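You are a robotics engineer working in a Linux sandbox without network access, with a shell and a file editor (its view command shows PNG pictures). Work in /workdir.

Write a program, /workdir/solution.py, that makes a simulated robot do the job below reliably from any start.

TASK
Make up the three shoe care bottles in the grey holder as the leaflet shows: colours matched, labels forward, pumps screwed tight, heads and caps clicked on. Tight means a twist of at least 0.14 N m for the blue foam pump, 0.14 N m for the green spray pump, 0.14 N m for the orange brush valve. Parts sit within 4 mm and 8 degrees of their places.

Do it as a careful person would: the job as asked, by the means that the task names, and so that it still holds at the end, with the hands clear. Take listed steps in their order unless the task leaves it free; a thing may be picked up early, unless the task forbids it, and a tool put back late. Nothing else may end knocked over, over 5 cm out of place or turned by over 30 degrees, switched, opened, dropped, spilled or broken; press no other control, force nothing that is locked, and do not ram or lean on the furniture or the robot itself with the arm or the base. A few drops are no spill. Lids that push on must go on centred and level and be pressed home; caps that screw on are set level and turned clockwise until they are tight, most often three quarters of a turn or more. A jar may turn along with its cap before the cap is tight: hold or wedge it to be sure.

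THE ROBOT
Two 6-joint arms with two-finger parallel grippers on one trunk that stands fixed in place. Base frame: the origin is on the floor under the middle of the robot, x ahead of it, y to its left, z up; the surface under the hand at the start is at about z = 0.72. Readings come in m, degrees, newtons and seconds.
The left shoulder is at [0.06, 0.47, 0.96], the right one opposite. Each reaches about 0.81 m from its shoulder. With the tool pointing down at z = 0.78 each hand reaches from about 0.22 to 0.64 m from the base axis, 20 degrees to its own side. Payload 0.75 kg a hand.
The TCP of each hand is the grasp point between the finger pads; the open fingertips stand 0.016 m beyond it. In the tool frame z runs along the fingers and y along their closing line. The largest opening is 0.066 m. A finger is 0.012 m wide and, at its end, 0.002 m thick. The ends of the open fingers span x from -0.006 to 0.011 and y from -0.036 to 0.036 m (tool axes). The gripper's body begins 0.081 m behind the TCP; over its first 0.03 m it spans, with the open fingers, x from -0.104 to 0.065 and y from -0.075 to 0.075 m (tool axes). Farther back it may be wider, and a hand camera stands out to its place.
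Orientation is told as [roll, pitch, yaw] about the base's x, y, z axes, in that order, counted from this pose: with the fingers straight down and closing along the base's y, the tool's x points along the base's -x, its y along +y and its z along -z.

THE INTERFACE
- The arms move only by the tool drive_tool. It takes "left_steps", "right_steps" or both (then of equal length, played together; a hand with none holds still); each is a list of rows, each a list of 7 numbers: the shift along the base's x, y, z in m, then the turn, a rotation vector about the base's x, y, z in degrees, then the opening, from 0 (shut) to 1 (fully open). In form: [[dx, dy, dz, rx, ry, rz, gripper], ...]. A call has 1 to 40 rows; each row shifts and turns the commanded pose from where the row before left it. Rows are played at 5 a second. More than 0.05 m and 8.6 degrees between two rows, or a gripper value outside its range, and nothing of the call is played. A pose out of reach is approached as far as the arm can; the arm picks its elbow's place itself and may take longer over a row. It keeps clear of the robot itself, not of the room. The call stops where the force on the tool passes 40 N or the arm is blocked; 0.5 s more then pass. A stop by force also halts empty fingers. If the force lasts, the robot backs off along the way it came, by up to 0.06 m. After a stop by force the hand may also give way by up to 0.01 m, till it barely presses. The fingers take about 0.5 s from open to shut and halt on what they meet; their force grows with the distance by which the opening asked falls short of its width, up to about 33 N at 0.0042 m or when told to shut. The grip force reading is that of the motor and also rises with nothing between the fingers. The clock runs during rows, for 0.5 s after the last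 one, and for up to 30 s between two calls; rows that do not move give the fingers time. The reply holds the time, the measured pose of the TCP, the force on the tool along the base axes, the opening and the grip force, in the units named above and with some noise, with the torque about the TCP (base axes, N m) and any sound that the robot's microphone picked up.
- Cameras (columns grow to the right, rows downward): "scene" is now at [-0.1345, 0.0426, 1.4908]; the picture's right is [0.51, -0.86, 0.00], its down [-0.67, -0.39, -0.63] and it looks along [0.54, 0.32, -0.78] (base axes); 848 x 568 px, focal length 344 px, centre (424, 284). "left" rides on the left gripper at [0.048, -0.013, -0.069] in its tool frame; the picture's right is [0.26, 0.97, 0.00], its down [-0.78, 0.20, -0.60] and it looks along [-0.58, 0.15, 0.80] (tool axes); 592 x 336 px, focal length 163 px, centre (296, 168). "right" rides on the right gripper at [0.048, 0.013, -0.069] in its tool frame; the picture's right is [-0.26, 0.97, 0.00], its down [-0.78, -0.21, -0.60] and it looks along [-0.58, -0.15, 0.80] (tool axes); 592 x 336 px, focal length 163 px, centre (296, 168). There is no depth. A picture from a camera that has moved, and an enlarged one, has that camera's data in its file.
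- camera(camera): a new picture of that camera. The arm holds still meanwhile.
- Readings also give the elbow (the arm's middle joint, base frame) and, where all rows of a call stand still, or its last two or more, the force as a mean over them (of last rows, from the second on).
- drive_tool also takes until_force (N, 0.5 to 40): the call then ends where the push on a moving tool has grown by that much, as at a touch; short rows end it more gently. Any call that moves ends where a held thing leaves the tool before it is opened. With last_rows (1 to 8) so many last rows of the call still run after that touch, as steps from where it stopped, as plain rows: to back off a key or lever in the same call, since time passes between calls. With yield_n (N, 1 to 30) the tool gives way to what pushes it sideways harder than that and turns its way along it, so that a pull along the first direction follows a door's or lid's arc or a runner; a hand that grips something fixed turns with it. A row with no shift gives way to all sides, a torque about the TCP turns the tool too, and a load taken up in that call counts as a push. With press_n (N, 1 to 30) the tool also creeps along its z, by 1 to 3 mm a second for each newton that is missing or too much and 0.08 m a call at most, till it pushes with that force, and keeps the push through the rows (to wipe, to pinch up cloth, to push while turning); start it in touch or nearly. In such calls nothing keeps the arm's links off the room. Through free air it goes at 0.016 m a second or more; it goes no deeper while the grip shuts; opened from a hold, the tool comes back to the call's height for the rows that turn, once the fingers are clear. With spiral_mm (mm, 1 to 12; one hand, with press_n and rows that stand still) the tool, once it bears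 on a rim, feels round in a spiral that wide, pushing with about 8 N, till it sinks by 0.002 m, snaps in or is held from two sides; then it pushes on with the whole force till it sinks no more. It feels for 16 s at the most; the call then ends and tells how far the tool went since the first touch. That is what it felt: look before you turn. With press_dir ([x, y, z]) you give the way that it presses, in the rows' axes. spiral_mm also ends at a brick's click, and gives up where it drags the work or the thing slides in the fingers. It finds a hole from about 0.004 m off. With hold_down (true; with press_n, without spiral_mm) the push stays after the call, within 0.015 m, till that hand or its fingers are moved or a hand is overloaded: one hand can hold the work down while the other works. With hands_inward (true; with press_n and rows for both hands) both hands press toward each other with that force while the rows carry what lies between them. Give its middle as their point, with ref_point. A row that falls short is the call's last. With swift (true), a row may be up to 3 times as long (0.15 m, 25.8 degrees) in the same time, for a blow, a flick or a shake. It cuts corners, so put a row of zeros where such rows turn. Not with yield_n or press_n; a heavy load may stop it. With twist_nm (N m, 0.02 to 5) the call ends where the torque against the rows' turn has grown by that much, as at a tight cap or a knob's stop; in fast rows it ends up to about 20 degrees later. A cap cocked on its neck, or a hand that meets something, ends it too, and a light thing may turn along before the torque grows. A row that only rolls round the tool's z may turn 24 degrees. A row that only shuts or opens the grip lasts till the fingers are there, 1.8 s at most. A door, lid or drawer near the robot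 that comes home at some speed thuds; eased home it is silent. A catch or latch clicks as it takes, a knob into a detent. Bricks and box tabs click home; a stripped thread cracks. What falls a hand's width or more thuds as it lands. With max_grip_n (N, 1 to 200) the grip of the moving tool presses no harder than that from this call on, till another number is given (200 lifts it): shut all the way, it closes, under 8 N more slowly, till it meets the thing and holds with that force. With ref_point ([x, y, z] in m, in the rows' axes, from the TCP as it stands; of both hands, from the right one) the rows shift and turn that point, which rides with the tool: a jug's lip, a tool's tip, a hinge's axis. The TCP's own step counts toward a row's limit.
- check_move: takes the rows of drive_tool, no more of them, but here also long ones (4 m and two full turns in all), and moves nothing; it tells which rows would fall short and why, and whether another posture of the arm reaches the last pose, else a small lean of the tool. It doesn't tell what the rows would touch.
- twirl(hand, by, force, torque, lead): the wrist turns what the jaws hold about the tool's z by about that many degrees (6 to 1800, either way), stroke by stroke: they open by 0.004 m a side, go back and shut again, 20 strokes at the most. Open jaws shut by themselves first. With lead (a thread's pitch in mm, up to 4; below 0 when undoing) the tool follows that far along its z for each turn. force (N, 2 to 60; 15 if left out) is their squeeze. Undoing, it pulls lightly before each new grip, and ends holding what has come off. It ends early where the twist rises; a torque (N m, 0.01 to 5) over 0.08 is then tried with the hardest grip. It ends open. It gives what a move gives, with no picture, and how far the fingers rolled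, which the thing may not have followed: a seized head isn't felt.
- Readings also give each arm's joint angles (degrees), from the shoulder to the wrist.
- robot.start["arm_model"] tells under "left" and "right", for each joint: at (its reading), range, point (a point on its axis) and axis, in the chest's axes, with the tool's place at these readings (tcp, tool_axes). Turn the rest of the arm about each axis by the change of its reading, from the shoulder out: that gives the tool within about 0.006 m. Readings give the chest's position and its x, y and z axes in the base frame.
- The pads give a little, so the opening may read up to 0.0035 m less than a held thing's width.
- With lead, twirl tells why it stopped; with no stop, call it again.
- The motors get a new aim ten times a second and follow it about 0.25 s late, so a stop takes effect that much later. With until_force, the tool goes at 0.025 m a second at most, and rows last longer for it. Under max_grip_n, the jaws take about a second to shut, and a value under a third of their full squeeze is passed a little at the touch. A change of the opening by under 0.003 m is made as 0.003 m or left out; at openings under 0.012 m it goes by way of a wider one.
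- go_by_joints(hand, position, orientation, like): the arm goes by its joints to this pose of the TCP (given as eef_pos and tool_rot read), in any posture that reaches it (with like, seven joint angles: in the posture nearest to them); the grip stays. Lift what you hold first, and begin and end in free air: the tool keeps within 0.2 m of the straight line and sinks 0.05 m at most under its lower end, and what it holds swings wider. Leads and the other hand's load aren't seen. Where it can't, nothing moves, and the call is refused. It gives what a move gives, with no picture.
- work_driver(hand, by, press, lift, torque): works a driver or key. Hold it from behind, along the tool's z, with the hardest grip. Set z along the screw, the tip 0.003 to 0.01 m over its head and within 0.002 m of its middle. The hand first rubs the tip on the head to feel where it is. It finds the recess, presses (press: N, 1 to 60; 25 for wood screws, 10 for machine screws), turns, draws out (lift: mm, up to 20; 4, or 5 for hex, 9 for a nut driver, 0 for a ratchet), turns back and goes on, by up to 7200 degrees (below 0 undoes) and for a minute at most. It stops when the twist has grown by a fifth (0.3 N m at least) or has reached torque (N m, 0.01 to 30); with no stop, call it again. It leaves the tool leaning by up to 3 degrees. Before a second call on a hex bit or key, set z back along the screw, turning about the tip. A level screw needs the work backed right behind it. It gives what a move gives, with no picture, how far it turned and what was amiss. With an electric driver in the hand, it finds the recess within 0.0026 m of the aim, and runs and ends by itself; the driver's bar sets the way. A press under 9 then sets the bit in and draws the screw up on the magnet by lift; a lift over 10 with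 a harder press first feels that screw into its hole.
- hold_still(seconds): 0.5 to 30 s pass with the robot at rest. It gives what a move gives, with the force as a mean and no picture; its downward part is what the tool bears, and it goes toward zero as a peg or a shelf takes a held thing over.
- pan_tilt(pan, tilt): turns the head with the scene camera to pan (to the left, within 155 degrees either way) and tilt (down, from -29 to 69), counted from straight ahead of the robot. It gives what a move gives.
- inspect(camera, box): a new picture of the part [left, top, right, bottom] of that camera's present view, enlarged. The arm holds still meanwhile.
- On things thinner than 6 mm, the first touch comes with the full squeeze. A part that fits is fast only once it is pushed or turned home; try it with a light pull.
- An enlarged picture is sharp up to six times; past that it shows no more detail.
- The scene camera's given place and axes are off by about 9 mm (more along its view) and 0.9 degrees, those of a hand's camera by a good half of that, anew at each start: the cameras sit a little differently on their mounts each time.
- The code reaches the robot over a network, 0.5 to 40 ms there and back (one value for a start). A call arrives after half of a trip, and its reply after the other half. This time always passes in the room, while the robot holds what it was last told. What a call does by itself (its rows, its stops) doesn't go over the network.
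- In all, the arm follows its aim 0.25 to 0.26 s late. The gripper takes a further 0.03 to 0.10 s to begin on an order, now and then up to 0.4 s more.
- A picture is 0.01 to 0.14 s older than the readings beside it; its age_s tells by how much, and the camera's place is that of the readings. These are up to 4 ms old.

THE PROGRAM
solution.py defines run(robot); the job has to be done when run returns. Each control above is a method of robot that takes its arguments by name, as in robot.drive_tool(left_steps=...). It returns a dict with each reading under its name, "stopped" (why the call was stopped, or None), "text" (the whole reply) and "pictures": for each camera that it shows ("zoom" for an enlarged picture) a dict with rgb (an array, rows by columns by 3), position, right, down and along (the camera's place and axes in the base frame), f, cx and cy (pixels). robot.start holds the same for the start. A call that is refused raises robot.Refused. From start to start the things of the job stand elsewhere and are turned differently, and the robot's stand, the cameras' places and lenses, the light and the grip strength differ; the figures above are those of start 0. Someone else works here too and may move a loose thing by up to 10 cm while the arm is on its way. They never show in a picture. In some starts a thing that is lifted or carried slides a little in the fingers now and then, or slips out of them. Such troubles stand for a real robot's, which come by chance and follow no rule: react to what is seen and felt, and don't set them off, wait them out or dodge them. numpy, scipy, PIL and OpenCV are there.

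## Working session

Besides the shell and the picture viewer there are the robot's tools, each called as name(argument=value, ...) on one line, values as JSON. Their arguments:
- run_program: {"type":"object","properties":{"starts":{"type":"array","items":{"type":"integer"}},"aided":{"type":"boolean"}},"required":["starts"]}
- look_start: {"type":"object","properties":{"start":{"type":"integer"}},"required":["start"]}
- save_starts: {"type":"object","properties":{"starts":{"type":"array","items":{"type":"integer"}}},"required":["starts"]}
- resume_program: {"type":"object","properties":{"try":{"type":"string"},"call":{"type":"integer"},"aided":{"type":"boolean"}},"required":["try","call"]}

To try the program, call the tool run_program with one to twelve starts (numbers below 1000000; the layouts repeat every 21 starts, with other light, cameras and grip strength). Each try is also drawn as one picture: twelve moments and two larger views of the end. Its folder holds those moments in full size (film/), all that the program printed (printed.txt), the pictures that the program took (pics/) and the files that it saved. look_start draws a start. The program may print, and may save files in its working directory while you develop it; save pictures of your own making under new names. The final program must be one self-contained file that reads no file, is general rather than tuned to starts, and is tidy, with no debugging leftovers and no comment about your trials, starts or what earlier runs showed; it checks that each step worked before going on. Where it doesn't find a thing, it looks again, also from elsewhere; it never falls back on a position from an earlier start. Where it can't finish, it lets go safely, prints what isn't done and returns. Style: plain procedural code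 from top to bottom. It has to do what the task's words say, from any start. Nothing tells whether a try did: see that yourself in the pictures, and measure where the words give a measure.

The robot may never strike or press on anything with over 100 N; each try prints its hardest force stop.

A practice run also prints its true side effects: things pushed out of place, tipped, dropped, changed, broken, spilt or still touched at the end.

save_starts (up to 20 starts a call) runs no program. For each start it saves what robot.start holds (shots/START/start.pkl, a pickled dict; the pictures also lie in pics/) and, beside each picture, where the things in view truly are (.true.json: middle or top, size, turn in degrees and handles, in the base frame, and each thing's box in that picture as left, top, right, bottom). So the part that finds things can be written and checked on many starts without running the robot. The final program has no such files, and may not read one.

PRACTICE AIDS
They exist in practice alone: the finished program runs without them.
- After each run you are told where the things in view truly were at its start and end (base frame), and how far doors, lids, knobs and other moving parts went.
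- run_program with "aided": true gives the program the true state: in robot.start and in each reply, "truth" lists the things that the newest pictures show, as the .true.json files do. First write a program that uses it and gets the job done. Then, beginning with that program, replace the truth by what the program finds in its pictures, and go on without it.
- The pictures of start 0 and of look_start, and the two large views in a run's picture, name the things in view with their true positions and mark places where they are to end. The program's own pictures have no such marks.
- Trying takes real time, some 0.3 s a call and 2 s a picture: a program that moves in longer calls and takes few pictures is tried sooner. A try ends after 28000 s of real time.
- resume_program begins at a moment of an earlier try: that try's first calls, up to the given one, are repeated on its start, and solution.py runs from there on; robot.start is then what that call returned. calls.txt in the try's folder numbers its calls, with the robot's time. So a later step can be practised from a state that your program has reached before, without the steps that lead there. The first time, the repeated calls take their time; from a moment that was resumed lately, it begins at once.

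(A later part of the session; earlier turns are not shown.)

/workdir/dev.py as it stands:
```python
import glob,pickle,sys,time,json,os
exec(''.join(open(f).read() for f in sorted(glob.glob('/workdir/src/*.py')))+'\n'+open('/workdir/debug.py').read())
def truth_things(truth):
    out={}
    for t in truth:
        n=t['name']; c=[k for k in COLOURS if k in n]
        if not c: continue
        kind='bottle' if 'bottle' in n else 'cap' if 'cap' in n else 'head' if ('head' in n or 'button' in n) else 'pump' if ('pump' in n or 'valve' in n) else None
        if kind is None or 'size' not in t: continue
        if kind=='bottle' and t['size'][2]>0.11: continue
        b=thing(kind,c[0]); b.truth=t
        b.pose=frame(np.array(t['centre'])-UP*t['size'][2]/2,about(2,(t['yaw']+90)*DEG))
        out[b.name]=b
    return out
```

```bash
cd /workdir && cat src/g_move.py src/i_job.py
```

```text
# ---------------------------------------------------------------- getting about and surveying

def travel(cell, arm, goal, opening=None, alone=True):
    """Takes an arm to joint angles by a clear path; alone, it first sends the other arm out of its way."""
    if alone and np.abs(other_arm(cell, arm).q - rest_joints(other_arm(cell, arm))).max() > 6 * DEG:
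        retire(cell, other_arm(cell, arm))
    opening = arm.opening if opening is None else opening
    for _ in range(3):
        miss = twist_between(links(arm, arm.q).tool, links(arm, goal).tool)
        if np.linalg.norm(miss[:3]) < 12 * MM and np.linalg.norm(miss[3:]) < 4 * DEG and opening == arm.opening:
            return
        path = plan_path(cell, arm, goal, arm.width if arm.load is not None else opening)
        if path is None:
            raise Trouble("no clear path")
        arm.opening = opening
        stopped = follow(cell, arm, path)
        if stopped and stopped != FELL_SHORT:
            raise Trouble(stopped)
    raise Trouble(FELL_SHORT)


def retire(cell, arm):
    travel(cell, arm, rest_joints(arm), alone=False)


def bench_views(cell):
    """Enlarged views from the head of all the places where parts may be."""
    return [take_view(cell, None, carry(cell.holder.pose, corners((x, y, 0.035), (0.11, 0.16, 0.035))))
            for x in (-0.14, 0.06) for y in (0.26, -0.02, -0.3)]


def viewpoint(cell, points, normals):
    """The arm and joint angles, well above everything, from which a hand's camera sees most of the points."""
    options, bodies = [], obstacles(cell)
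    for arm in cell.arms:
        draw, count = cell.random.uniform, 3000
        places = points[cell.random.integers(len(points), size=count)] * (1, 1, 0) + draw((-0.2, -0.2, 0.87), (0.15, 0.2, 0.95), (count, 3))
        tools = tool_pose(places, draw(-np.pi, np.pi, count), draw(0, 50 * DEG, count), draw(-np.pi, np.pi, count))
        q = joints_to_reach(arm, tools)
        cameras = tools @ true_mount(arm)
        local = carry(inverse(cameras), points)
        sights = cameras[:, None, :3, 3] - points
        framed = np.all(np.abs(local[..., :2]) * arm.lens.f < 0.42 * arm.lens.size * local[..., 2:], axis=-1)
        worth = framed * np.clip(np.sum(sights * normals, -1) / np.sum(sights ** 2, -1) - 1, 0, 1.5)
        toll = 0.03 * np.abs(q - arm.q).max(1) + 0.1 * (np.abs(arm.q - rest_joints(arm)).max() < 6 * DEG)
        order = np.argsort(-worth.sum(1) * (1 - toll) * (posture_room(arm, q) > 6 * DEG))[:60]
        order = order[(posture_room(arm, q[order]) > 6 * DEG) & (hand_clearance(arm, tools[order], FULL_OPENING, bodies, 0.825) > 0.9 * FAR)]
        for k in order[:20]:
            lens = Record(**{**vars(arm.lens), "pose": cameras[k], "screens": [finger_body(tools[k], FULL_OPENING)]})
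            options.append((worth[k] @ clear_sight(lens, points, bodies) * (1 - toll[k]), arm, q[k]))
    if not options:
        raise Trouble("no place to look from")
    return max(options, key=lambda option: option[0])[1:]


def look_from_above(cell, points, normals):
    """Views of the points from a hand, brought to a good place for it."""
    arm, goal = viewpoint(cell, points, normals)
    travel(cell, arm, goal, FULL_OPENING)
    views = [take_view(cell, arm)]
    seen = clear_sight(views[0], points, obstacles(cell))
    if seen.any():
        views.append(take_view(cell, arm, np.vstack([corners(point, 0.03) for point in points[seen]])))
    return views if refine(cell, views) else []


def calibrate_arm(cell, arm):
    """Measures where the hand and its camera truly are, from views of the bench."""
    y = arm.side * np.clip(arm.side * cell.holder.pose[1, 3] + 0.12, 0.1, 0.4)
    poses = [tool_pose((0.33, y, 0.97), -0.3 * arm.side, 0.1), tool_pose((0.38, y - 0.06 * arm.side, 0.93), -0.9 * arm.side, 0.4),
             tool_pose((0.3, y, 0.93), 0.3 * arm.side, 0.2), tool_pose((0.36, y + 0.08 * arm.side, 0.95), -0.6 * arm.side, 0.3)]
    mounted, fitted = False, 0
    for pose in poses:
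        travel(cell, arm, joints_to_reach(arm, pose), FULL_OPENING)
        view = take_view(cell, arm)
        if not mounted:
            mounted = calibrate_mount(arm, view)
            view.pose = arm.tool @ true_mount(arm)
        fitted += mounted and refine(cell, [view])
        if fitted == 2:
            return
    raise Trouble(f"the {arm.name} hand's camera could not be calibrated")


def search_for(cell, parts, views):
    """Looks for the parts in the views, then with the hands wherever the table has not been seen."""
    table = carry(cell.holder.pose, np.mgrid[-0.21:0.14:0.02, -0.44:0.28:0.02, 0.012:1].reshape(3, -1).T)
    table = table[clearance(table[:, None], [cell.holder, cell.rack] + cell.bench, floor=0) > 5 * MM]
    unseen = table
    for attempt in range(12):
        for part in parts:
            if part.pose is None:
                seats = [seat_of(cell, part, above * MM) for above in (0, 4, 8)] if part.handled else []
                find(cell, part, views, part.handled or cell.upset or attempt > 5, seats)
        if all(part.pose is not None for part in parts):
            return
        for view in views:
            unseen = unseen[~clear_sight(view, unseen, obstacles(cell)) | (np.linalg.norm(unseen - view.pose[:3, 3], axis=1) > (0.35 if view.arm else 2))]
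        unseen = unseen if len(unseen) > 2 else table
        views = look_from_above(cell, unseen, UP)
    raise Trouble("not found: " + ", ".join(part.name for part in parts if part.pose is None))


def read_labels(cell, views):
    """Turns each bottle's pose so that its -x face is the labelled one, looking round them as needed."""
    counts = {bottle: np.zeros((4, 2)) for bottle in cell.parts if bottle.kind == "bottle" and not bottle.oriented}
    for _ in range(8):
        points, normals = [], []
        for bottle in list(counts):
            counts[bottle] += sum(label_evidence(bottle, view, obstacles(cell, bottle)) for view in views)
            seen, white = counts[bottle].T
            labelled, bare = (white >= 6) & (white > 0.6 * seen), (seen >= 10) & (white < 0.15 * seen)
            log("label", bottle.name, counts[bottle].astype(int).tolist())  #DBG
            if labelled.sum() == 1 or bare.sum() == 3:
                face = labelled.argmax() if labelled.sum() == 1 else bare.argmin()
                bottle.pose, bottle.oriented = bottle.pose @ frame(axes=about(2, face * np.pi / 2)), True
                del counts[bottle]
                continue
            for face in bottle.pose @ frame(axes=about(2, np.flatnonzero(~bare | bare.all()) * np.pi / 2)):
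                points += list(carry(face, np.array([(-22, -8, 25), (-22, 8, 25), (-22, 0, 70)]) * MM))
                normals += [-face[:3, 0]] * 3
        if not counts:
            return
        views = look_from_above(cell, np.array(points), np.array(normals))
    raise Trouble("the labels could not be made out")


def read_ends(cell, part, views):
    """Turns the pose of a head or a cap so that its foot is the open end, looking at the ends as needed."""
    evidence = sum(end_evidence(part, view, obstacles(cell, part)) for view in views)
    for _ in range(3):
        if abs(evidence) < 0.9:
            points, normals = end_faces(part)
            views = look_from_above(cell, points[:, 0], normals)
            evidence += sum(end_evidence(part, view, obstacles(cell, part)) for view in views)
    log("ENDS", part.name, round(evidence, 2), part.pose[:3, 2])  #DBG
    if evidence < 0:
        part.pose = motion(np.r_[0, 0, 0, np.pi * part.pose[:3, 0]], core(part)) @ part.pose
    part.oriented = abs(evidence) >= 0.9


def survey(cell):
    """Finds the holder and the parts, and calibrates the cameras and arms against them."""
    for arm in cell.arms:
        goal = rest_joints(arm)
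        follow(cell, arm, arm.q + np.outer(eased(int(np.abs(goal - arm.q).max() / (3.5 * DEG)) + 3), goal - arm.q))
    for pan in (6, 18, -8):
        cell.robot.pan_tilt(pan=pan, tilt=52)
        picture = cell.robot.camera(camera="scene")["pictures"]["scene"]
        cell.lens = lens_of(picture)
        if find_holder(cell, view_from(cell, None, picture)):
            views = bench_views(cell)
            if calibrate_scene(cell, views):
                break
    else:
        raise Trouble("the holder was not found")
    cell.bench = bench(cell.holder) + [cell.deck]
    for part in sorted(cell.parts, key=lambda part: ("bottle", "cap", "pump", "head").index(part.kind)):
        find(cell, part, views)
    refine(cell, views)
    for arm in cell.arms[::-1]:
        calibrate_arm(cell, arm)
    cell.deck.pose = motion(np.mean([arm.state[BASE] for arm in cell.arms], axis=0), BASE_PIVOT)
    search_for(cell, cell.parts, views)
    read_labels(cell, views)


def make_cell(robot):
    robot = Spy(robot)  #DBG
    arms = [make_arm(robot.start, "left", 1), make_arm(robot.start, "right", -1)]
    parts = [thing(kind, colour) for kind in KINDS for colour in COLOURS]
    for arm in arms:
        arm.skin = hand_skin(arm.side)
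    for part in parts:
        part.grips, part.skin = grips_of(part, arms[0]), skin(part.solids, 5 * MM)
        part.failed, part.troubles, part.proud = [], 0, 0.0
        part.oriented = part.kind != "bottle"
        part.handled = part.seated = part.fastened = False
    deck = thing("deck", pose=frame(), solids=[block((-100, -620, 500), (172, 620, 826))])
    cell = Record(robot=robot, arms=arms, holder=thing("holder"), rack=thing("rack"), deck=deck, bench=[], parts=parts,
                  snapped=False, upset=False, random=np.random.default_rng(0))
    take_readings(cell, robot.start)
    return cell


# ---------------------------------------------------------------- the job

def set_aside(cell, arm):
    """Puts what a hand still holds down at a free spot."""
    plan = plan_set_down(cell, arm.load, arm, arm.in_hand, arm.width + 1.5 * MM)
    if not np.isfinite(plan.cost):
        raise Trouble(f"there is no place for the {arm.load.name}")
    put_down(cell, plan)


def retire_both(cell):
    """Takes both arms out of the way, the higher hand first unless the other is in its way."""
    first, second = sorted(cell.arms, key=lambda arm: -arm.tool[2, 3])
    if plan_path(cell, first, rest_joints(first), first.opening, persist=False) is None:
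        first, second = second, first
    retire(cell, first)
    retire(cell, second)


def front_label_shows(cell, bottle, views):
    """False if the views show the front of a bottle in the holder to be bare."""
    seen, white = sum(label_evidence(bottle, view, obstacles(cell, bottle)) for view in views)[0]
    log("front label", bottle.name, seen, white)  #DBG
    return seen < 8 or white > 0.3 * seen


def take_stock(cell):
    """Frees the hands and looks the bench over; finds anew whatever is not where it was."""
    for arm in cell.arms:
        if arm.load is not None:
            set_aside(cell, arm)
    retire_both(cell)
    for part in cell.parts:
        part.pose = seat_of(cell, part, part.proud) if part.fitted else part.pose
    views = bench_views(cell)
    if not refine(cell, views):
        raise Trouble("the bench could not be made out")
    for part in cell.parts:
        if part.pose is None or (part.expected > 20 and part.share < 0.3):
            print(f"Looking for the {part.name} again.")
            part.pose, part.fitted, part.oriented = None, False, False
        elif part.kind == "bottle" and part.fitted and not front_label_shows(cell, part, views):
            part.fitted = part.oriented = False
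    search_for(cell, cell.parts, views)
    read_labels(cell, views)
    for part in cell.parts:
        if part.kind in KINDS[2:] and not part.oriented:
            read_ends(cell, part, views)
        if not part.fitted:
            judge(cell, part)
    compare(cell, "stock")  #DBG


def make_move(cell):
    """Fastens the part that rests on its seat, or else moves the next part."""
    resting = next((part for part in cell.parts if part.seated and not part.fitted), None)
    part, plan = (resting, None) if resting else next_move(cell)
    try:
        if resting:
            (screw_tight if part.kind == "pump" else press_again)(cell, part)
        elif plan:
            log("PLAN", part.name, plan.arm.name, "cost %.1f" % plan.cost, "final" if plan.final else "relay", "pinch" * (plan.lift is not None), "w", plan.width / MM, "lean", round(np.arccos(-(part.pose @ plan.hold)[2, 2]) / DEG), round(np.arccos(-plan.tool[2, 2]) / DEG), "t", cell.reply["time"])  #DBG
            take(cell, plan)
            (fit_part if plan.final else put_down)(cell, plan)
        else:
            look_closer(cell, part)
            raise Trouble("there is no way to take the " + part.name)
    except Trouble:
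        part.troubles += 1
        part.oriented &= part.kind == "bottle"
        raise


def work(cell):
    """Makes move after move, taking stock in between, till all is done or nothing helps."""
    setbacks = 0
    for _ in range(70):
        try:
            take_stock(cell)
            checkpoint(cell, "stock")  #DBG
            if all(part.fitted for part in cell.parts):
                return
            make_move(cell)
            setbacks = 0
        except Trouble as trouble:
            print(f"Setback: {trouble}.")
            log("TROUBLE", trouble)  #DBG
            setbacks += 1
            if setbacks > 7:
                return


def wind_up(cell):
    """Lowers what is still held till it stands, lets go, and takes the arms away."""
    for arm in cell.arms:
        if arm.load is not None:
            drop = carry(arm.load.pose, arm.load.skin)[:, 2].min() - TABLE_Z
            move_straight(cell, arm, shifted(arm.tool, -(drop + 2 * MM) * UP), free=False, until_force=12)
            let_go(cell, arm)
    retire_both(cell)


def run(robot):
    cell = make_cell(robot)
    for stage in ((survey, work), (wind_up,)):
        try:
            for step in stage:
                step(cell)
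        except (Trouble, robot.Refused) as trouble:
            print(f"Stopped: {trouble}.")
    undone = [part.name for part in cell.parts if not part.fitted]
    print("Not done: " + ", ".join(undone) + "." if undone else "All three bottles are made up.")
    log("END", undone, cell.reply["time"])  #DBG
```

```bash
cd /workdir && cat src/h_handle.py
```

```text
# ---------------------------------------------------------------- watching

def watch_places(cell, worker, part, points, tools):
    """Joint angles at which the idle hand's camera sees the points from the side, clear of the working hand at these poses."""
    arm, count, draw = other_arm(cell, worker), 8000, cell.random.uniform
    bearing, dip, distance = draw(-np.pi, np.pi, count), draw(5 * DEG, 55 * DEG, count), draw(0.2, 0.55, count)
    axes = about(2, bearing) @ about(1, np.pi / 2 + dip)
    askew = about(2, draw(-np.pi, np.pi, count)) @ about(0, draw(-0.45, 0.3, count)) @ about(1, draw(-0.3, 0.3, count))
    cameras = frame(points.mean(0) - axes[..., 2] * distance[:, None], axes @ askew)
    posts = cameras @ inverse(true_mount(arm))
    q = joints_to_reach(arm, posts)
    own = heading(points.mean(0) - (worker.tool @ true_mount(worker))[:3, 3])
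    worth = (0.25 + np.abs(np.sin(bearing - own))) * np.cos(dip) / (0.25 + distance) * (1 - 0.06 * np.abs(q - arm.q).max(1))
    usable = np.flatnonzero((posture_room(arm, q) > 6 * DEG) & (posts[:, 2, 3] > 0.84) & (posts[:, 2, 2] < 0.1))
    order = usable[np.argsort(-worth[usable])][:300]
    hand = hand_shape(worker.side, FULL_OPENING, 30)
    keep_off = obstacles(cell) + limb_bodies(worker) + [Record(pose=tool, solids=hand) for tool in [worker.tool, *tools]]
    screens = obstacles(cell, part, parent_of(cell, part)) + [hand_body(worker)] + limb_bodies(worker)
    options = []
    for k in order[hand_clearance(arm, posts[order], FULL_OPENING, keep_off, 0.8) > 0.9 * FAR][::3][:50]:
        lens = Record(**{**vars(arm.lens), "pose": cameras[k], "screens": [finger_body(posts[k], FULL_OPENING)]})
        options.append((worth[k] * clear_sight(lens, points, screens).mean() ** 2, k))
    log("watch", len(usable), *[np.array([w, int(bearing[k] / DEG), int(dip[k] / DEG), distance[k]]) for w, k in sorted(options)[::-1][:2]], "own", int(own / DEG))  #DBG
    return [q[k] for _, k in sorted(options)[::-1][:6]]


def post_watcher(cell, worker, part, points, tool):
    """Brings the idle hand to where it can watch the points while the other works its way to a pose and back."""
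    arm = other_arm(cell, worker)
    for goal in watch_places(cell, worker, part, points, [tool, tool @ frame((0, 0, -BACK_OFF))]):
        if plan_path(cell, arm, goal, FULL_OPENING, persist=False) is not None:
            travel(cell, arm, goal, FULL_OPENING, alone=False)
            refine(cell, [take_view(cell, arm)])
            return


def look_at(cell, part, worker, points=None):
    """Fits a part anew, seen from the working hand and from each other camera that has it in sight.

    Given points, the working hand's view too is enlarged, round them and the part. Returns whether
    the part shows where it is now thought to be.
    """
    shell = carry(part.pose, hull_points(part)[::3])
    framed = shell if points is None else np.vstack([points, shell])
    framed = framed.mean(0) + 1.25 * (framed - framed.mean(0))
    views = [take_view(cell, worker, None if points is None else framed)]
    for arm in (other_arm(cell, worker), None):
        near = arm is None or np.linalg.norm(arm.tool[:3, 3] - core(part)) < 0.6
        if near and clear_sight(lens_now(cell, arm), shell, obstacles(cell, part)).mean() > 0.25:
            views.append(take_view(cell, arm, framed))
    return refine(cell, views, [part]) and (part.share > 0.45 or part.expected < 20)


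def look_closer(cell, part):
    """Brings a hand over a part to look at it."""
    points = carry(part.pose, hull_points(part)[::9])
    arm, goal = viewpoint(cell, points, UP)
    travel(cell, arm, goal, FULL_OPENING)
    if not look_at(cell, part, arm, points):
        part.pose = None


def check_bench(cell):
    """Makes sure that the last views showed the parts on the table where they were."""
    for part in cell.parts:
        if flat_on_table(part) and part.expected > 60 and part.share < 0.15 and part.troubles < 2:
            part.pose, part.troubles = None, part.troubles + 1
            raise Trouble(f"the {part.name} is not where it was")


# ---------------------------------------------------------------- taking and putting down

def tool_for(arm, pose, like=None):
    """The tool pose that gives the load this pose; a round load is turned to keep the tool like another pose."""
    turns = np.arange(0, 360, 360 if arm.load.kind == "bottle" else 0.25) * DEG
    tools = pose @ frame(axes=about(2, turns)) @ inverse(arm.in_hand)
    return tools[np.einsum("nij,ij->n", tools[:, :3, :3], (arm.tool if like is None else like)[:3, :3]).argmax()]


def way_room(cell, arm, part, tools, opening):
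    """How far the hand keeps from everything but the part at these poses; below 0 if it cannot reach them."""
    if posture_room(arm, joints_to_reach(arm, tools)).min() < 0:
        return -1.0
    return hand_clearance(arm, tools, opening, obstacles(cell, part), TABLE_Z - 3 * MM, 0.15).min()


def best_opening(cell, arm, part, tools, width):
    """The opening that shares the room best between a part and what stands round it."""
    openings = np.minimum(width + np.arange(4, 21, 1.5) * MM, FULL_OPENING)
    rooms = np.array([(way_room(cell, arm, part, tools, opening),
                       1.5 * hand_clearance(arm, tools, opening, [part], 0, 0).min() - 1 * MM) for opening in openings])
    return openings[np.exp(-rooms.clip(-0.02) / (2 * MM)).sum(1).argmin()]


def check_approach(cell, plan, tools_at, opening, room):
    """Looks at the part that the hand is coming for, and makes sure that the plan still holds."""
    part = plan.part
    if not look_at(cell, part, plan.arm):
        part.pose = None
        raise Trouble(f"the {part.name} is not where it was")
    check_bench(cell)
    now = way_room(cell, plan.arm, part, tools_at(np.arange(4) * 0.015), opening)
    log("room", round(room / MM, 1), round(now / MM, 1), "opening", round(opening / MM, 1))  #DBG
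    if now < min(room - (1 + part.troubles) * MM, 1.5 * MM):
        raise Trouble(f"there is less room round the {part.name} than it seemed")


def grasp(cell, plan):
    """Closes the fingers on a part as planned."""
    arm, part = plan.arm, plan.part

    def tools_at(back):
        return part.pose @ plan.hold @ frame(np.multiply.outer(back, plan.way))

    part.failed.append(tools_at(0))
    opening = best_opening(cell, arm, part, tools_at(np.arange(4) * 0.015), plan.width)
    room = way_room(cell, arm, part, tools_at(np.arange(4) * 0.015), opening)
    travel(cell, arm, joints_to_reach(arm, tools_at(BACK_OFF)), opening)
    if not flat_on_table(part):
        post_watcher(cell, arm, part, carry(part.pose, hull_points(part)[::5]), tools_at(0))
    check_approach(cell, plan, tools_at, opening, room)
    way_back = tools_at(BACK_OFF)
    near = (22 * MM - carry(inverse(plan.hold), part.skin)[:, 2].min()).clip(0.015, 0.05)
    try:
        move_straight(cell, arm, tools_at(near))
        check_approach(cell, plan, tools_at, opening, room)
        settle(cell, arm, tools_at(near), PAD, 1.2 * MM, 0.35, 4)
        part.handled = True
        stopped = move_straight(cell, arm, tools_at(0), 0.007, free=False)
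        short = np.linalg.norm(carry(arm.tool, PAD) - carry(tools_at(0), PAD))
        if stopped or short > 7 * MM or not settle(cell, arm, tools_at(0), PAD, 1 * MM):
            raise Trouble(f"the fingers met something at the {part.name}")
        log("at grip", tw(twist_between(tools_at(0), arm.tool)))  #DBG
        set_opening(cell, arm, 0, max_grip_n=200)
        if not plan.width - 5 * MM < arm.width < plan.width + 2.5 * MM:
            set_opening(cell, arm, opening)
            raise Trouble(f"the fingers missed the {part.name}")
    except Trouble:
        move_straight(cell, arm, way_back, free=False)
        raise
    arm.load, arm.in_hand, arm.grip_width = part, gripped(part, inverse(arm.tool) @ part.pose), arm.width


def take(cell, plan):
    """Takes a part as planned and lifts it free; a part that does not come along is let go where it was."""
    arm, part = plan.arm, plan.part
    grasp(cell, plan)
    down, lift = arm.tool, max(lift_for(part, obstacles(cell, part)), 0.04) * UP if plan.lift is None else plan.lift
    stopped = move_straight(cell, arm, shifted(down, lift), free=False)
    seen = look_at(cell, part, arm)
    log("in hand", tw(twist_between(inverse(plan.hold), arm.in_hand)), part.share, part.expected)  #DBG
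    compare(cell, "lifted", [part])  #DBG
    if stopped or not (seen or arm.grip_width > THIN):
        move_straight(cell, arm, shifted(down, 2 * MM * UP), 0.007, free=False)
        let_go(cell, arm)
        raise Trouble(f"the {part.name} did not come free")
    part.failed.pop()


def hover(cell, arm, pose, height, like, points):
    """Carries the load to a height above a pose, with the other hand watching it and the points there."""
    part = arm.load
    travel(cell, arm, joints_to_reach(arm, tool_for(arm, shifted(pose, height * UP), like)))
    post_watcher(cell, arm, part, points, tool_for(arm, pose))
    look_at(cell, part, arm, points)
    compare(cell, "hover", [part])  #DBG


def let_go(cell, arm):
    """Lets the arm's push go, opens the fingers and draws the hand back."""
    part = arm.load
    push_down(cell, arm, arm.q, 0)
    opening = best_opening(cell, arm, part, arm.tool @ frame(np.outer(np.arange(4) * 0.015, -UP)), arm.width + 1.5 * MM)
    arm.load = None
    set_opening(cell, arm, opening)
    move_straight(cell, arm, arm.tool @ frame((0, 0, -BACK_OFF)), free=False)


def push_down(cell, arm, q, force):
    """Aims the joints beyond the angles q by as much as makes the load bear straight down with a force."""
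    chain = links(arm, q)
    torques = joint_loads(chain, carry(chain.tool, arm.in_hand[:3, 3]), -force * UP)
    middle, band = dead_band(arm, q)
    aim = middle + torques / STIFFNESS + band * np.clip(torques / 0.3, -1, 1)
    return play(cell, arm, np.array([(arm.aim + aim) / 2, aim, aim, aim]))


def come_to_rest(part):
    """The pose in which a part settles when it is let go on the table."""
    axis = part.pose[:3, 2]
    level = swing(axis, axis * (UP if abs(axis[2]) > 0.7 else (1, 1, 0)))
    pose = motion(np.r_[0, 0, 0, turn_vector(level)], core(part)) @ part.pose
    return shifted(pose, (TABLE_Z - carry(pose, hull_points(part))[:, 2].min()) * UP)


def put_down(cell, plan):
    """Sets the load down on the table."""
    arm, part = plan.arm, plan.arm.load
    hover(cell, arm, plan.pose, 0.03, plan.tool, carry(plan.pose, hull_points(part)[::5]))
    check_bench(cell)
    move_straight(cell, arm, tool_for(arm, shifted(plan.pose, 10 * MM * UP)))
    look_at(cell, part, arm, carry(plan.pose, hull_points(part)[::5]))
    move_straight(cell, arm, tool_for(arm, shifted(plan.pose, -2.5 * MM * UP)), 0.005, free=False)
    log("put down", tw(twist_between(plan.pose, part.pose))[:3], round(angle_between(plan.pose[:3, 2], part.pose[:3, 2]) / DEG, 1))  #DBG
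    let_go(cell, arm)
    part.pose = come_to_rest(part)
    if not look_at(cell, part, arm):
        part.pose = None
    compare(cell, "put", [part])  #DBG


# ---------------------------------------------------------------- fitting parts
# The stages on each kind's way to its seat, in mm above it: the height at which it is lined up, how
# closely, the place on its axis that counts, the height to which it is lowered, and the one that it must pass.
STAGES = dict(bottle=[(37, 0.7, 0, 26, 29.5), (26, None, 0, -3, 2)], pump=[(84, 2.5, -64, 68, 73), (16, 0.9, 0, 2, 8.5)],
              head=[(15, 0.7, 0, 3, 10.6)], cap=[(36, 1.8, 0, 13, 17), (11.5, 0.8, 0, -1, 6.5)])
SEATED_BELOW = dict(bottle=3.5 * MM, pump=9.5 * MM, head=11 * MM, cap=7 * MM)
MOUTH = dict(bottle=(21, 33, 46), pump=(18, -3, 21), head=(18, -28, 22), cap=(18, -8, 42))
PITCH = 3 * MM
COLLAR = GRIP_PLACES["pump"][0][1] * MM


def mouth_of(cell, part):
    """Points round the place where a part meets its seat."""
    half, low, high = MOUTH[part.kind]
    return carry(seat_of(cell, part), corners((0, 0, (low + high) / 2), (half, half, (high - low) / 2)) * MM)


def off_seat(cell, part, end=0.0):
    """How far a place on a part's axis is beside and above its place on the seat, and how far the part leans."""
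    local = inverse(seat_of(cell, part)) @ part.pose
    miss = carry(local, end * UP) - end * UP
    return Record(beside=np.hypot(*miss[:2]), above=miss[2], lean=angle_between(local[:3, 2], UP), turn=heading(local[:3, 0]))


def judge(cell, part):
    """Notes from where a part is whether it rests on its seat, and whether it is fitted there."""
    off = off_seat(cell, part)
    forward = part.kind != "bottle" or (part.oriented and abs(off.turn) < 6 * DEG)
    part.seated = forward and off.beside < 3 * MM and off.lean < 6 * DEG and abs(off.above) < SEATED_BELOW[part.kind]
    part.fastened = part.seated and (part.fastened or part.kind == "bottle")
    part.fitted = part.fastened and off.above < (2.5 if part.kind == "pump" else 3.5) * MM
    part.proud = max(off.above, 0) * (part.kind == "head")


def line_up(cell, arm, above, within, end):
    """Brings the load to a height above its seat, with a place on its axis plumb over it. Returns whether it could."""
    part = arm.load
    for attempt in range(6):
        goal = tool_for(arm, seat_of(cell, part, above))
        if way_room(cell, arm, part, np.array([goal, tool_for(arm, seat_of(cell, part))]), arm.width) < -1 * MM:
            return False
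        miss = twist_between(arm.tool, goal)
        if np.linalg.norm(miss[:3]) > 4 * MM or np.linalg.norm(miss[3:]) > 2 * DEG:
            move_straight(cell, arm, goal, 0.007)
        settle(cell, arm, goal, carry(arm.in_hand, end * UP), 0.7 * within, 0.3)
        seen, off = look_at(cell, part, arm, mouth_of(cell, part)), off_seat(cell, part, end)
        log("line up", round(off.beside / MM, 2), round(off.above / MM, 1), round(off.lean / DEG, 2), seen)  #DBG
        if seen and off.beside < within * (1 + 0.15 * attempt) and off.lean < (1.8 + 0.2 * attempt) * DEG:
            return True
    return False


def lower_into_seat(cell, arm):
    """Takes the load through its stages. Returns whether it went all the way.

    A head or a cap that has gone down counts as there even unseen, since lifting it would lift the bottle.
    """
    part = arm.load
    for above, within, end, down_to, past in STAGES[part.kind]:
        if within and not line_up(cell, arm, above * MM, within * MM, end * MM):
            return False
        compare(cell, "lined", [part])  #DBG
        move_straight(cell, arm, tool_for(arm, seat_of(cell, part, down_to * MM)), 0.004, free=False)
        seen, off = look_at(cell, part, arm, mouth_of(cell, part)), off_seat(cell, part)
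        log("lowered", down_to, round(off.beside / MM, 2), round(off.above / MM, 1), round(off.lean / DEG, 2), seen)  #DBG
        if not (seen or part.kind in KINDS[2:]) or off.above > past * MM or off.lean > 7 * DEG:
            return False
    return True


def press_home(cell, arm):
    """Pushes a head or a cap down, harder and harder till it is heard to snap on, and then once more."""
    part = arm.load

    def push(force):
        level = seat_of(cell, part, np.clip(off_seat(cell, part).above, 0, SEATED_BELOW[part.kind]))
        push_down(cell, arm, joints_to_reach(arm, tool_for(arm, level)), force)
        log("press", force, round(off_seat(cell, part).beside / MM, 2), round(off_seat(cell, part).above / MM, 1), cell.snapped)  #DBG

    for force in range(4, 19, 2):
        push(force)
        if cell.snapped:
            push(min(force + 3, 10))
            return True
    return False


def plan_stroke(cell, pump):
    """The arm, and its holds on the collar 4 degrees apart, for the best clockwise stroke."""
    bodies, best = obstacles(cell, pump, parent_of(cell, pump)), Record(merit=0)
    headings = -np.arange(0, 720, 4) * DEG
    for arm, lean in itertools.product(cell.arms, np.array([0, 10, -10, 15, -15, 20, -20, 25, -25, 30, -30, 35, 40, 50]) * DEG):
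        holds = tool_pose(11 * MM * UP, headings, lean) @ frame(-PAD)
        tools = frame(pump.pose[:3, 3]) @ holds
        q = joints_to_reach(arm, np.stack([tools, tools @ frame((0, 0, -BACK_OFF))]))
        good = (posture_room(arm, q).min(0) > 4 * DEG) & np.r_[True, np.abs(np.diff(q[0], axis=0)).max(1) < 9 * DEG]
        if good.sum() * 4 > best.merit:
            good[good] = hand_clearance(arm, tools[good], COLLAR + 10 * MM, bodies) > 4 * MM
        run = max(np.split(np.arange(len(good)), np.flatnonzero(~good)), key=len)[1:]
        run = run[max(len(run) - 46, 0) // 2:][:46]
        merit = 4 * len(run) * np.cos(lean) ** 4
        if merit > best.merit:
            best = Record(merit=merit, arm=arm, holds=holds[run])
    if best.merit < 15:
        raise Trouble(f"there is no room to turn the {pump.name}")
    return best


def wring(cell, arm, pump, path):
    """Turns on step by step, and tells whether the collar resists with well over the twist that is asked."""
    twists = []
    for q in path:
        play(cell, arm, np.tile(led_aims(arm, q[None])[0], (3, 1)))
        twists.append((arm.torque + np.cross(arm.tool[:3, 3] - core(pump), arm.force))[2])
        if np.sum(np.array(twists) > 0.24) > 1:
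            break
    log("wring", np.array(twists))  #DBG
    return np.sum(np.array(twists) > 0.19) > 1


def screw_tight(cell, pump):
    """Turns a pump that rests on its bottle, stroke by stroke, till it is down and tight."""
    stroke = plan_stroke(cell, pump)
    arm, resisted, turned = stroke.arm, False, 0.0
    log("STROKE", arm.name, len(stroke.holds) * 4, round(stroke.merit))  #DBG
    start = frame(pump.pose[:3, 3]) @ stroke.holds[0] @ frame((0, 0, -BACK_OFF))
    travel(cell, arm, joints_to_reach(arm, start), COLLAR + 10 * MM)
    look_at(cell, pump, arm)
    rest = np.clip(off_seat(cell, pump).above, 0, 2 * PITCH)
    move_straight(cell, arm, frame(seat_of(cell, pump, rest)[:3, 3]) @ stroke.holds[0], free=False)
    for _ in range(30):
        pump.pose = seat_of(cell, pump, max(rest - PITCH * turned / 360, 0))
        tools = frame(pump.pose[:3, 3]) @ stroke.holds
        settle(cell, arm, tools[0], PAD, 1.1 * MM, 0.5)
        set_opening(cell, arm, 0, max_grip_n=28)
        gripping = abs(arm.width - COLLAR) < 4 * MM
        path = joints_to_reach(arm, shifted(tools, np.outer(np.linspace(0, -1.2 * MM, len(tools)), UP)))
        doubt = gripping and (resisted or turned > 800)
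        tight = doubt and wring(cell, arm, pump, path[1:7])
        if gripping and not tight:
            aims = led_aims(arm, path[min(7 if doubt else 1, len(path) - 1):])[0]
            resisted = play(cell, arm, np.vstack([aims, aims[-1], aims[-1]]), twist_nm=0.2) is not None
        reached = np.abs(path - arm.q).sum(1).argmin()
        turned += 4 * reached
        log("stroke", 4 * reached, turned, resisted, tight, round(arm.width / MM, 1))  #DBG
        set_opening(cell, arm, COLLAR + 10 * MM)
        if tight or not gripping or turned > 1500:
            break
        follow(cell, arm, joints_to_reach(arm, np.vstack([tools[reached::-2], tools[:1]])))
    move_straight(cell, arm, arm.tool @ frame((0, 0, -BACK_OFF)), free=False)
    seen = look_at(cell, pump, arm, mouth_of(cell, pump))
    log("screwed", seen, round(off_seat(cell, pump).above / MM, 1))  #DBG
    compare(cell, "screwed", [pump])  #DBG
    pump.fastened = tight
    if seen:
        judge(cell, pump)
    if not pump.fitted:
        raise Trouble(f"the {pump.name} did not screw down tight")


def leave_on_seat(cell, arm):
    """Lets go of a part that is on its seat, and looks whether it sits."""
    part = arm.load
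    above = np.clip(off_seat(cell, part).above, 0, SEATED_BELOW[part.kind])
    let_go(cell, arm)
    part.pose = seat_of(cell, part, above)
    seen = look_at(cell, part, arm, mouth_of(cell, part))
    off = off_seat(cell, part); log("SEATED", part.name, seen, round(part.share, 2), round(off.beside / MM, 2), round(off.above / MM, 1), round(off.lean / DEG, 2))  #DBG
    compare(cell, "placed", [part])  #DBG
    if seen:
        judge(cell, part)
    if not seen or not (part.seated if part.kind == "pump" else part.fitted):
        raise Trouble(f"the {part.name} does not sit right")


def fit_part(cell, plan):
    """Puts the load on its seat, and presses it on if it snaps."""
    arm, part = plan.arm, plan.part
    part.failed.append(plan.tool)
    hover(cell, arm, seat_of(cell, part), RISE[part.kind], plan.tool, mouth_of(cell, part))
    checkpoint(cell, "hover " + part.name)  #DBG
    cell.snapped = False
    for attempt in itertools.count():
        if lower_into_seat(cell, arm):
            break
        move_straight(cell, arm, shifted(arm.tool, max(RISE[part.kind] - off_seat(cell, part).above, 0.005) * UP), free=False)
        if not look_at(cell, part, arm, mouth_of(cell, part)) or attempt == 3:
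            raise Trouble(f"the {part.name} would not go home")
    part.fastened = part.kind in KINDS[2:] and press_home(cell, arm)
    leave_on_seat(cell, arm)


def press_again(cell, part):
    """Presses on a head or a cap that rests on its seat. One that takes the hardest push in silence is on already."""
    plan = plan_press(cell, part)
    grasp(cell, plan)
    cell.snapped = False
    press_home(cell, plan.arm)
    part.fastened = True
    leave_on_seat(cell, plan.arm)
```

```bash
cd /workdir && cat t31.py; echo ------; cat exp20.py; echo ------; cat debug.py; echo -----; cat t9.py; echo ----; cat ed.py; nproc; free -g
```

```text
import pickle,glob,cv2,numpy as np,sys
R=[]
for f in sorted(glob.glob('runs/027_start*/ends.pkl')):
    with open(f,'rb') as h:
        while True:
            try: d=pickle.load(h); d['run']=f.split('/')[1][9:]; R.append(d)
            except EOFError: break
ok=[d for d in R if d['slant']>0.3 and d['clear']==1 and d['slant']*d['scale']>0.5]
print(len(R),len(ok))
g=np.linspace(-1.3,1.3,64); r=np.hypot(g[:,None],g[None])
pts=np.vstack([np.c_[s*np.cos(a),s*np.sin(a)] for s in (0,.15,.3,.5,.7) for a in [np.arange(int(30*s)+1)*2*np.pi/(int(30*s)+1)]])
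ix=np.round((pts+1.3)/2.6*63).astype(int)
ims=[]
for d in ok:
    v=d['patch'].max(2)[ix[:,0],ix[:,1]].astype(float); a,b=np.percentile(v,(8,65)); d['ratio']=a/(b+1)
ok.sort(key=lambda d:(d['name'].split()[1],d['name'] if 'head' in d['name'] else '',d['ratio']))
for d in ok:
    im=np.zeros((88,66,3),'uint8'); im[:64,:64]=d['patch'][...,::-1]
    cv2.putText(im,'%.2f %s'%(d['ratio'],d['run']),(0,74),0,.36,(255,255,255),1); cv2.putText(im,'s%.1f %.1f'%(d['slant'],d['scale']),(0,86),0,.33,(0,255,255),1); ims.append(im)
C=22
while len(ims)%C: ims.append(ims[0]*0)
cv2.imwrite('v/a.png',np.vstack([np.hstack(ims[i:i+C]) for i in range(0,len(ims),C)]))
pickle.dump(ok,open('ends_ok.pkl','wb'))
------
def drop(cell, part):
    plan = plan_for(cell, part, False)
    if plan is None or plan.part is not part: return False
    take(cell, plan); arm = plan.arm
    seat = seat_of(cell, part) if cell.random.uniform() < 0.5 else plan.pose
    goal = joints_to_reach(arm, shifted(plan.tool, 0.09 * UP))
    for _ in range(40):
        tilt = motion(np.r_[0, 0, 0.03, unit(np.r_[cell.random.normal(size=2), 0]) * cell.random.uniform(30, 65) * DEG], core(part)) @ arm.tool
        q = joints_to_reach(arm, tilt)
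        if posture_room(arm, q) > 0 and np.abs(q - arm.q).max() < 1.3 and hand_clearance(arm, tilt[None], FULL_OPENING, obstacles(cell, part))[0] > 10 * MM:
            travel(cell, arm, q); break
    log('DROP', part.name, (core(part) / MM).round(0), part.pose[:3, 2])
    arm.load = None; set_opening(cell, arm, FULL_OPENING); cell.robot.hold_still(seconds=3)
    part.pose, cell.upset = None, True
    return True

def run(robot):
    cell = make_cell(robot); survey(cell); take_stock(cell)
    rng = np.random.default_rng(int(abs(robot.start['right_eef_pos'][0]) * 1e5)); cell.random = rng
    parts = [p for p in cell.parts if p.kind in KINDS[2:]]
    costs = {p: pick_costs(cell, p, obstacles(cell, p)).min() for p in parts}
    parts = [p for p in rng.permutation(np.array(parts, object)) if costs[p] < 4][:4]
    for n, part in enumerate(parts):
        try:
            if not drop(cell, part): continue
        except Trouble as t:
            log('TROUBLE', t)
        spoil = n % 2 == 1
        for k in range(7):
            try:
                take_stock(cell); checkpoint(cell, 'stock')
                T = compare(cell, 'state', [part]).get(part.name)
                if cell.reply['time'] > 1000: break
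                if part.pose[2, 2] > 0.99:
                    if T and T['tilt'] > 90:
                        log('WRONG WAY', part.name); part.pose = come_to_rest(Record(**{**vars(part), 'pose': motion(np.r_[0, 0, 0, np.pi * part.pose[:3, 0]], core(part)) @ part.pose})); part.oriented = True
                    elif spoil and k == 0:
                        drop(cell, part); spoil = False; continue
                    else: break
                if spoil and abs(part.pose[2, 2]) < 0.3:
                    log('SPOIL', part.name); part.pose = motion(np.r_[0, 0, 0, np.pi * part.pose[:3, 0]], core(part)) @ part.pose; spoil = False
                plan = plan_for(cell, part, False)
                if plan is None: log('NOPLAN', part.name); look_closer(cell, part); part.troubles += 1; continue
                log("PLAN", plan.part.name, plan.arm.name, "cost %.1f" % plan.cost, "pinch" * (plan.lift is not None), "from", plan.part.pose[:3, 2], "to", plan.pose[:3, 2], "t", cell.reply["time"])
                take(cell, plan); put_down(cell, plan); plan.part.oriented = False
            except Trouble as t:
                log('TROUBLE', t); part.troubles += 1; part.oriented = False
        if cell.reply['time'] > 850: break
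    wind_up(cell)
------
import pickle, time as _time
np.set_printoptions(precision=2, suppress=True, linewidth=170, formatter={'float': lambda v: '%g' % round(v, 2)})
_LOG = []
def log(*a):
    if not _LOG: _LOG.append(open('log.txt', 'w', buffering=1))
    print(*a, file=_LOG[0])
def tw(t): return np.r_[t[:3] / MM, t[3:] / DEG].round(1)
KNOWN = ('time:', 'chest ', 'head pan') + tuple(a + '_' + b for a in ('left', 'right') for b in ('eef_pos', 'tool_rot', 'ft_force', 'wrist_torque', 'width', 'grasp_force', 'joint angles', 'elbow', 'mean force')) + ('left joints allow', 'right joints allow')
def trace(cell, arm, what, n, options):
    r = cell.reply
    extra = [l for l in r['text'].splitlines() if not l.startswith(KNOWN + ('stopped in', 'stops so far')) and l.strip()]
    log(f"  #{cell.robot.n} {r['time']:6.1f} {arm.name[0]} {n:2d}", (arm.tool[:3, 3] / MM).round(1), 'w%.1f' % (arm.width / MM), 'g', r[arm.name + '_grasp_force'], 'F', arm.force, 'T', arm.torque, options or '', r['stopped'] or '', *extra)
class Spy:
    def __init__(self, robot, n=0): self.robot, self.n, self.start, self.Refused, self.moves = robot, n, robot.start, robot.Refused, []
    def __getattr__(self, name):
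        def call(**k):
            r = getattr(self.robot, name)(**k); self.n += 1
            if name == 'drive_tool':
                with open('moves.pkl', 'ab') as f: pickle.dump((self.n, k, {a: b for a, b in r.items() if a not in ('truth', 'pictures')}), f)
            return r
        return call
import sys, types
_m = types.ModuleType('recmod'); _m.Record = Record; Record.__module__ = 'recmod'; sys.modules['recmod'] = _m
def checkpoint(cell, name=''):
    spy = cell.robot; cell.robot = None
    pickle.dump(cell, open(f'cp{spy.n}.pkl', 'wb')); cell.robot = spy; log('CHECKPOINT', spy.n, name)
def restore(robot, run, n):
    cell = pickle.load(open(f'/workdir/runs/{run}/cp{n}.pkl', 'rb')); cell.robot = Spy(robot, n); return cell
def overlay(view, bodies, others=[], k=1, reach=1.5):
    im = cv2.resize(view.rgb, None, fx=k, fy=k, interpolation=cv2.INTER_CUBIC)[..., ::-1].copy()
    e = edge_residuals(view, bodies, others, reach)
    for p, m, s in zip(e.pixels, e.miss, e.scale):
        col = (255, 0, 255) if np.isnan(m) else (0, 255, 255) if abs(m) < max(1.25, .8 * s) else (0, 0, 255)
        x, y = np.round((p + .5) * k - .5).astype(int); im[max(y, 0):y + 2, max(x, 0):x + 2] = col
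    return im
def grid(ims, cols, path='/workdir/v/a.png'):
    h = max(i.shape[0] for i in ims); w = max(i.shape[1] for i in ims); o = []
    for i in ims:
        c = np.zeros((h, w, 3), 'uint8'); c[:i.shape[0], :i.shape[1]] = i; o.append(c)
    while len(o) % cols: o.append(np.zeros_like(o[0]))
    cv2.imwrite(path, np.vstack([np.hstack(o[i:i + cols]) for i in range(0, len(o), cols)]))
def short(b): return (b.colour[0] if b.colour else '') + b.kind[0].upper() + ('o' if b.kind == 'holder' else '')
def note_fit(cell, views, shown, result, hands, head, movers):
    cell.fits = getattr(cell, 'fits', 0) + 1
    big = [f"{short(m.members[0])}{tw(m.twist)}" for m in movers if np.abs(tw(m.twist)).max() > 0.7]
    log(f"FIT {cell.fits}", *[f"{a.name[0]}{tw(h.twist)}" for a, h in hands.items()], 's%s' % tw(head.twist) if head.members else '', ' '.join(f"{short(b)}:{int(a)}/{int(n)}" for b, a, n in zip(shown, result.agreed, result.expected) if n > 0), *big)
    if getattr(cell, 'draw', True): grid([overlay(v, shown) for v in views], 2 if len(views) < 5 else 3, f'fit{cell.fits:03d}.jpg')
def note_guess(cell, part, own, result, k):
    log('  guess', part.name, 'view', k, (core(part) / MM).round(0), part.pose[:3, 2], 'own %.2f' % own.share[0], 'all %d/%d' % (result.agreed[0], result.expected[0]))
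def true_things(cell):
    truth = cell.robot.camera(camera='scene').get('truth') or []; out = {}
    for t in truth:
        n = t['name']; c = [k for k in COLOURS if k in n]
        kind = 'bottle' if 'bottle' in n else 'cap' if 'cap' in n else 'head' if ('head' in n or 'button' in n) else 'pump' if ('pump' in n or 'valve' in n) else None
        if c and kind and 'size' in t and not (kind == 'bottle' and t['size'][2] > 0.11): out[c[0] + ' ' + kind] = t
        if n == 'yellow tray': out['H'] = np.array([t['centre'][0] + .063, t['centre'][1] - .375, .72])
    return out
def compare(cell, tag='', only=None):
    if 'truth' not in cell.robot.start: return {}
    T = true_things(cell)
    if 'H' in T: cell.H = T['H']
    if not hasattr(cell, 'H'): return T
    out = []
    for p in only or cell.parts:
        t = T.get(p.name)
        if t and p.pose is not None:
            h = hull_points(p); mid = carry(inverse(cell.holder.pose) @ p.pose, (h.max(0) + h.min(0)) / 2)
            e = f"{short(p)}{((mid - (np.array(t['centre']) - cell.H)) / MM).round(1)}"
            if p.kind == 'bottle': e += 'y%.0f' % (wrap(heading((inverse(cell.holder.pose) @ p.pose)[:3, 0]) - (t['yaw'] + 90) * DEG) / DEG)
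            if only: e += f" true{((np.array(t['centre']) - cell.H) / MM).round(1)} yaw{t['yaw']} tilt{t['tilt']} mine tilt%.1f" % (np.arccos(p.pose[2, 2]) / DEG)
            out.append(e)
    log('TRUTH', tag, *out); return T
def snap(cell, name, arm=None, points=None):
    v = take_view(cell, arm, points); cv2.imwrite(name + '.jpg', v.rgb[..., ::-1]); return v
def note_end(part, view, points, normal, sign, slant, bodies):
    if slant < 0.15: return
    R = part.solids[0].points[:, 0].max(); g = np.linspace(-1.3, 1.3, 64) * R
    P = points[0] + g[:, None, None] * part.pose[:3, 0] + g[None, :, None] * part.pose[:3, 1]; px = project(view, P)[0].astype(np.float32)
    if not in_picture(view, px[32, 32]): return
    patch = cv2.remap(view.rgb, px[..., 0], px[..., 1], cv2.INTER_LINEAR)
    with open('ends.pkl', 'ab') as f: pickle.dump(dict(name=part.name, sign=sign, slant=slant, scale=view.f * MM / np.linalg.norm(view.pose[:3, 3] - points[0]), clear=clear_sight(view, points, bodies).mean(), patch=patch, cam=view.arm.name if view.arm else 'scene', axis=part.pose[:3, 2].copy(), share=getattr(part, 'share', 0)), f)
-----
from dev import *
LY=pickle.load(open('/workdir/layouts.pkl','rb'))
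start=pickle.load(open('/workdir/shots/0/start.pkl','rb'))
def make(s):
    H,ps=LY[s]
    cell=make_cell(Record(start=start,Refused=Exception))
    cell.holder.pose=frame(H); cell.rack.pose=frame(H+(-.073,-.225,0)); cell.bench=bench(cell.holder)+[cell.deck]
    for p in cell.parts: p.pose=ps[p.name].copy()
    for a in cell.arms: a.q=rest_joints(a); place_hand(a)
    return cell
def lean_of(T): return round(np.arccos(-T[2,2])/DEG)
if __name__=='__main__':
  import dev; dev._LOG.append(sys.stdout)
  for s in map(int,sys.argv[1:]):
    cell=make(s); t=time.time(); out=[]; tmax=0
    for n in range(40):
        if all(p.fitted for p in cell.parts): break
        t1=time.time()
        e,plan=next_move(cell)
        if not plan: out.append('TROUBLE '+e.name); break
        tmax=max(tmax,time.time()-t1); p=plan.part
        out.append('%s%s%s:%s%d/%d%s(%.1f)'%(short(p),'' if plan.final else '~','' if plan.lift is None else 'P',plan.arm.name[0],lean_of(p.pose@plan.hold),lean_of(plan.tool),'' if p.kind!='pump' or plan.width>.03 else 'w%d'%(plan.width*1000),plan.cost))
        p.pose=plan.pose; p.fitted=plan.final
    print(s,len(out),' '.join(out),'%.0fs max %.0f'%(time.time()-t,tmax),flush=True)
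----
def sub(path, old, new, count=1):
    path='/workdir/'+path; s=open(path).read(); assert old in s, (path, old[:60]); open(path,'w').write(s.replace(old,new,count))
def between(path, a, b, new):
    path='/workdir/'+path; s=open(path).read(); i=s.index(a); j=s.index(b,i) if b else len(s); open(path,'w').write(s[:i]+new+s[j:])
2
               total        used        free      shared  buff/cache   available
Mem:               3           0           2           0           0           3
Swap:              0           0           0
```

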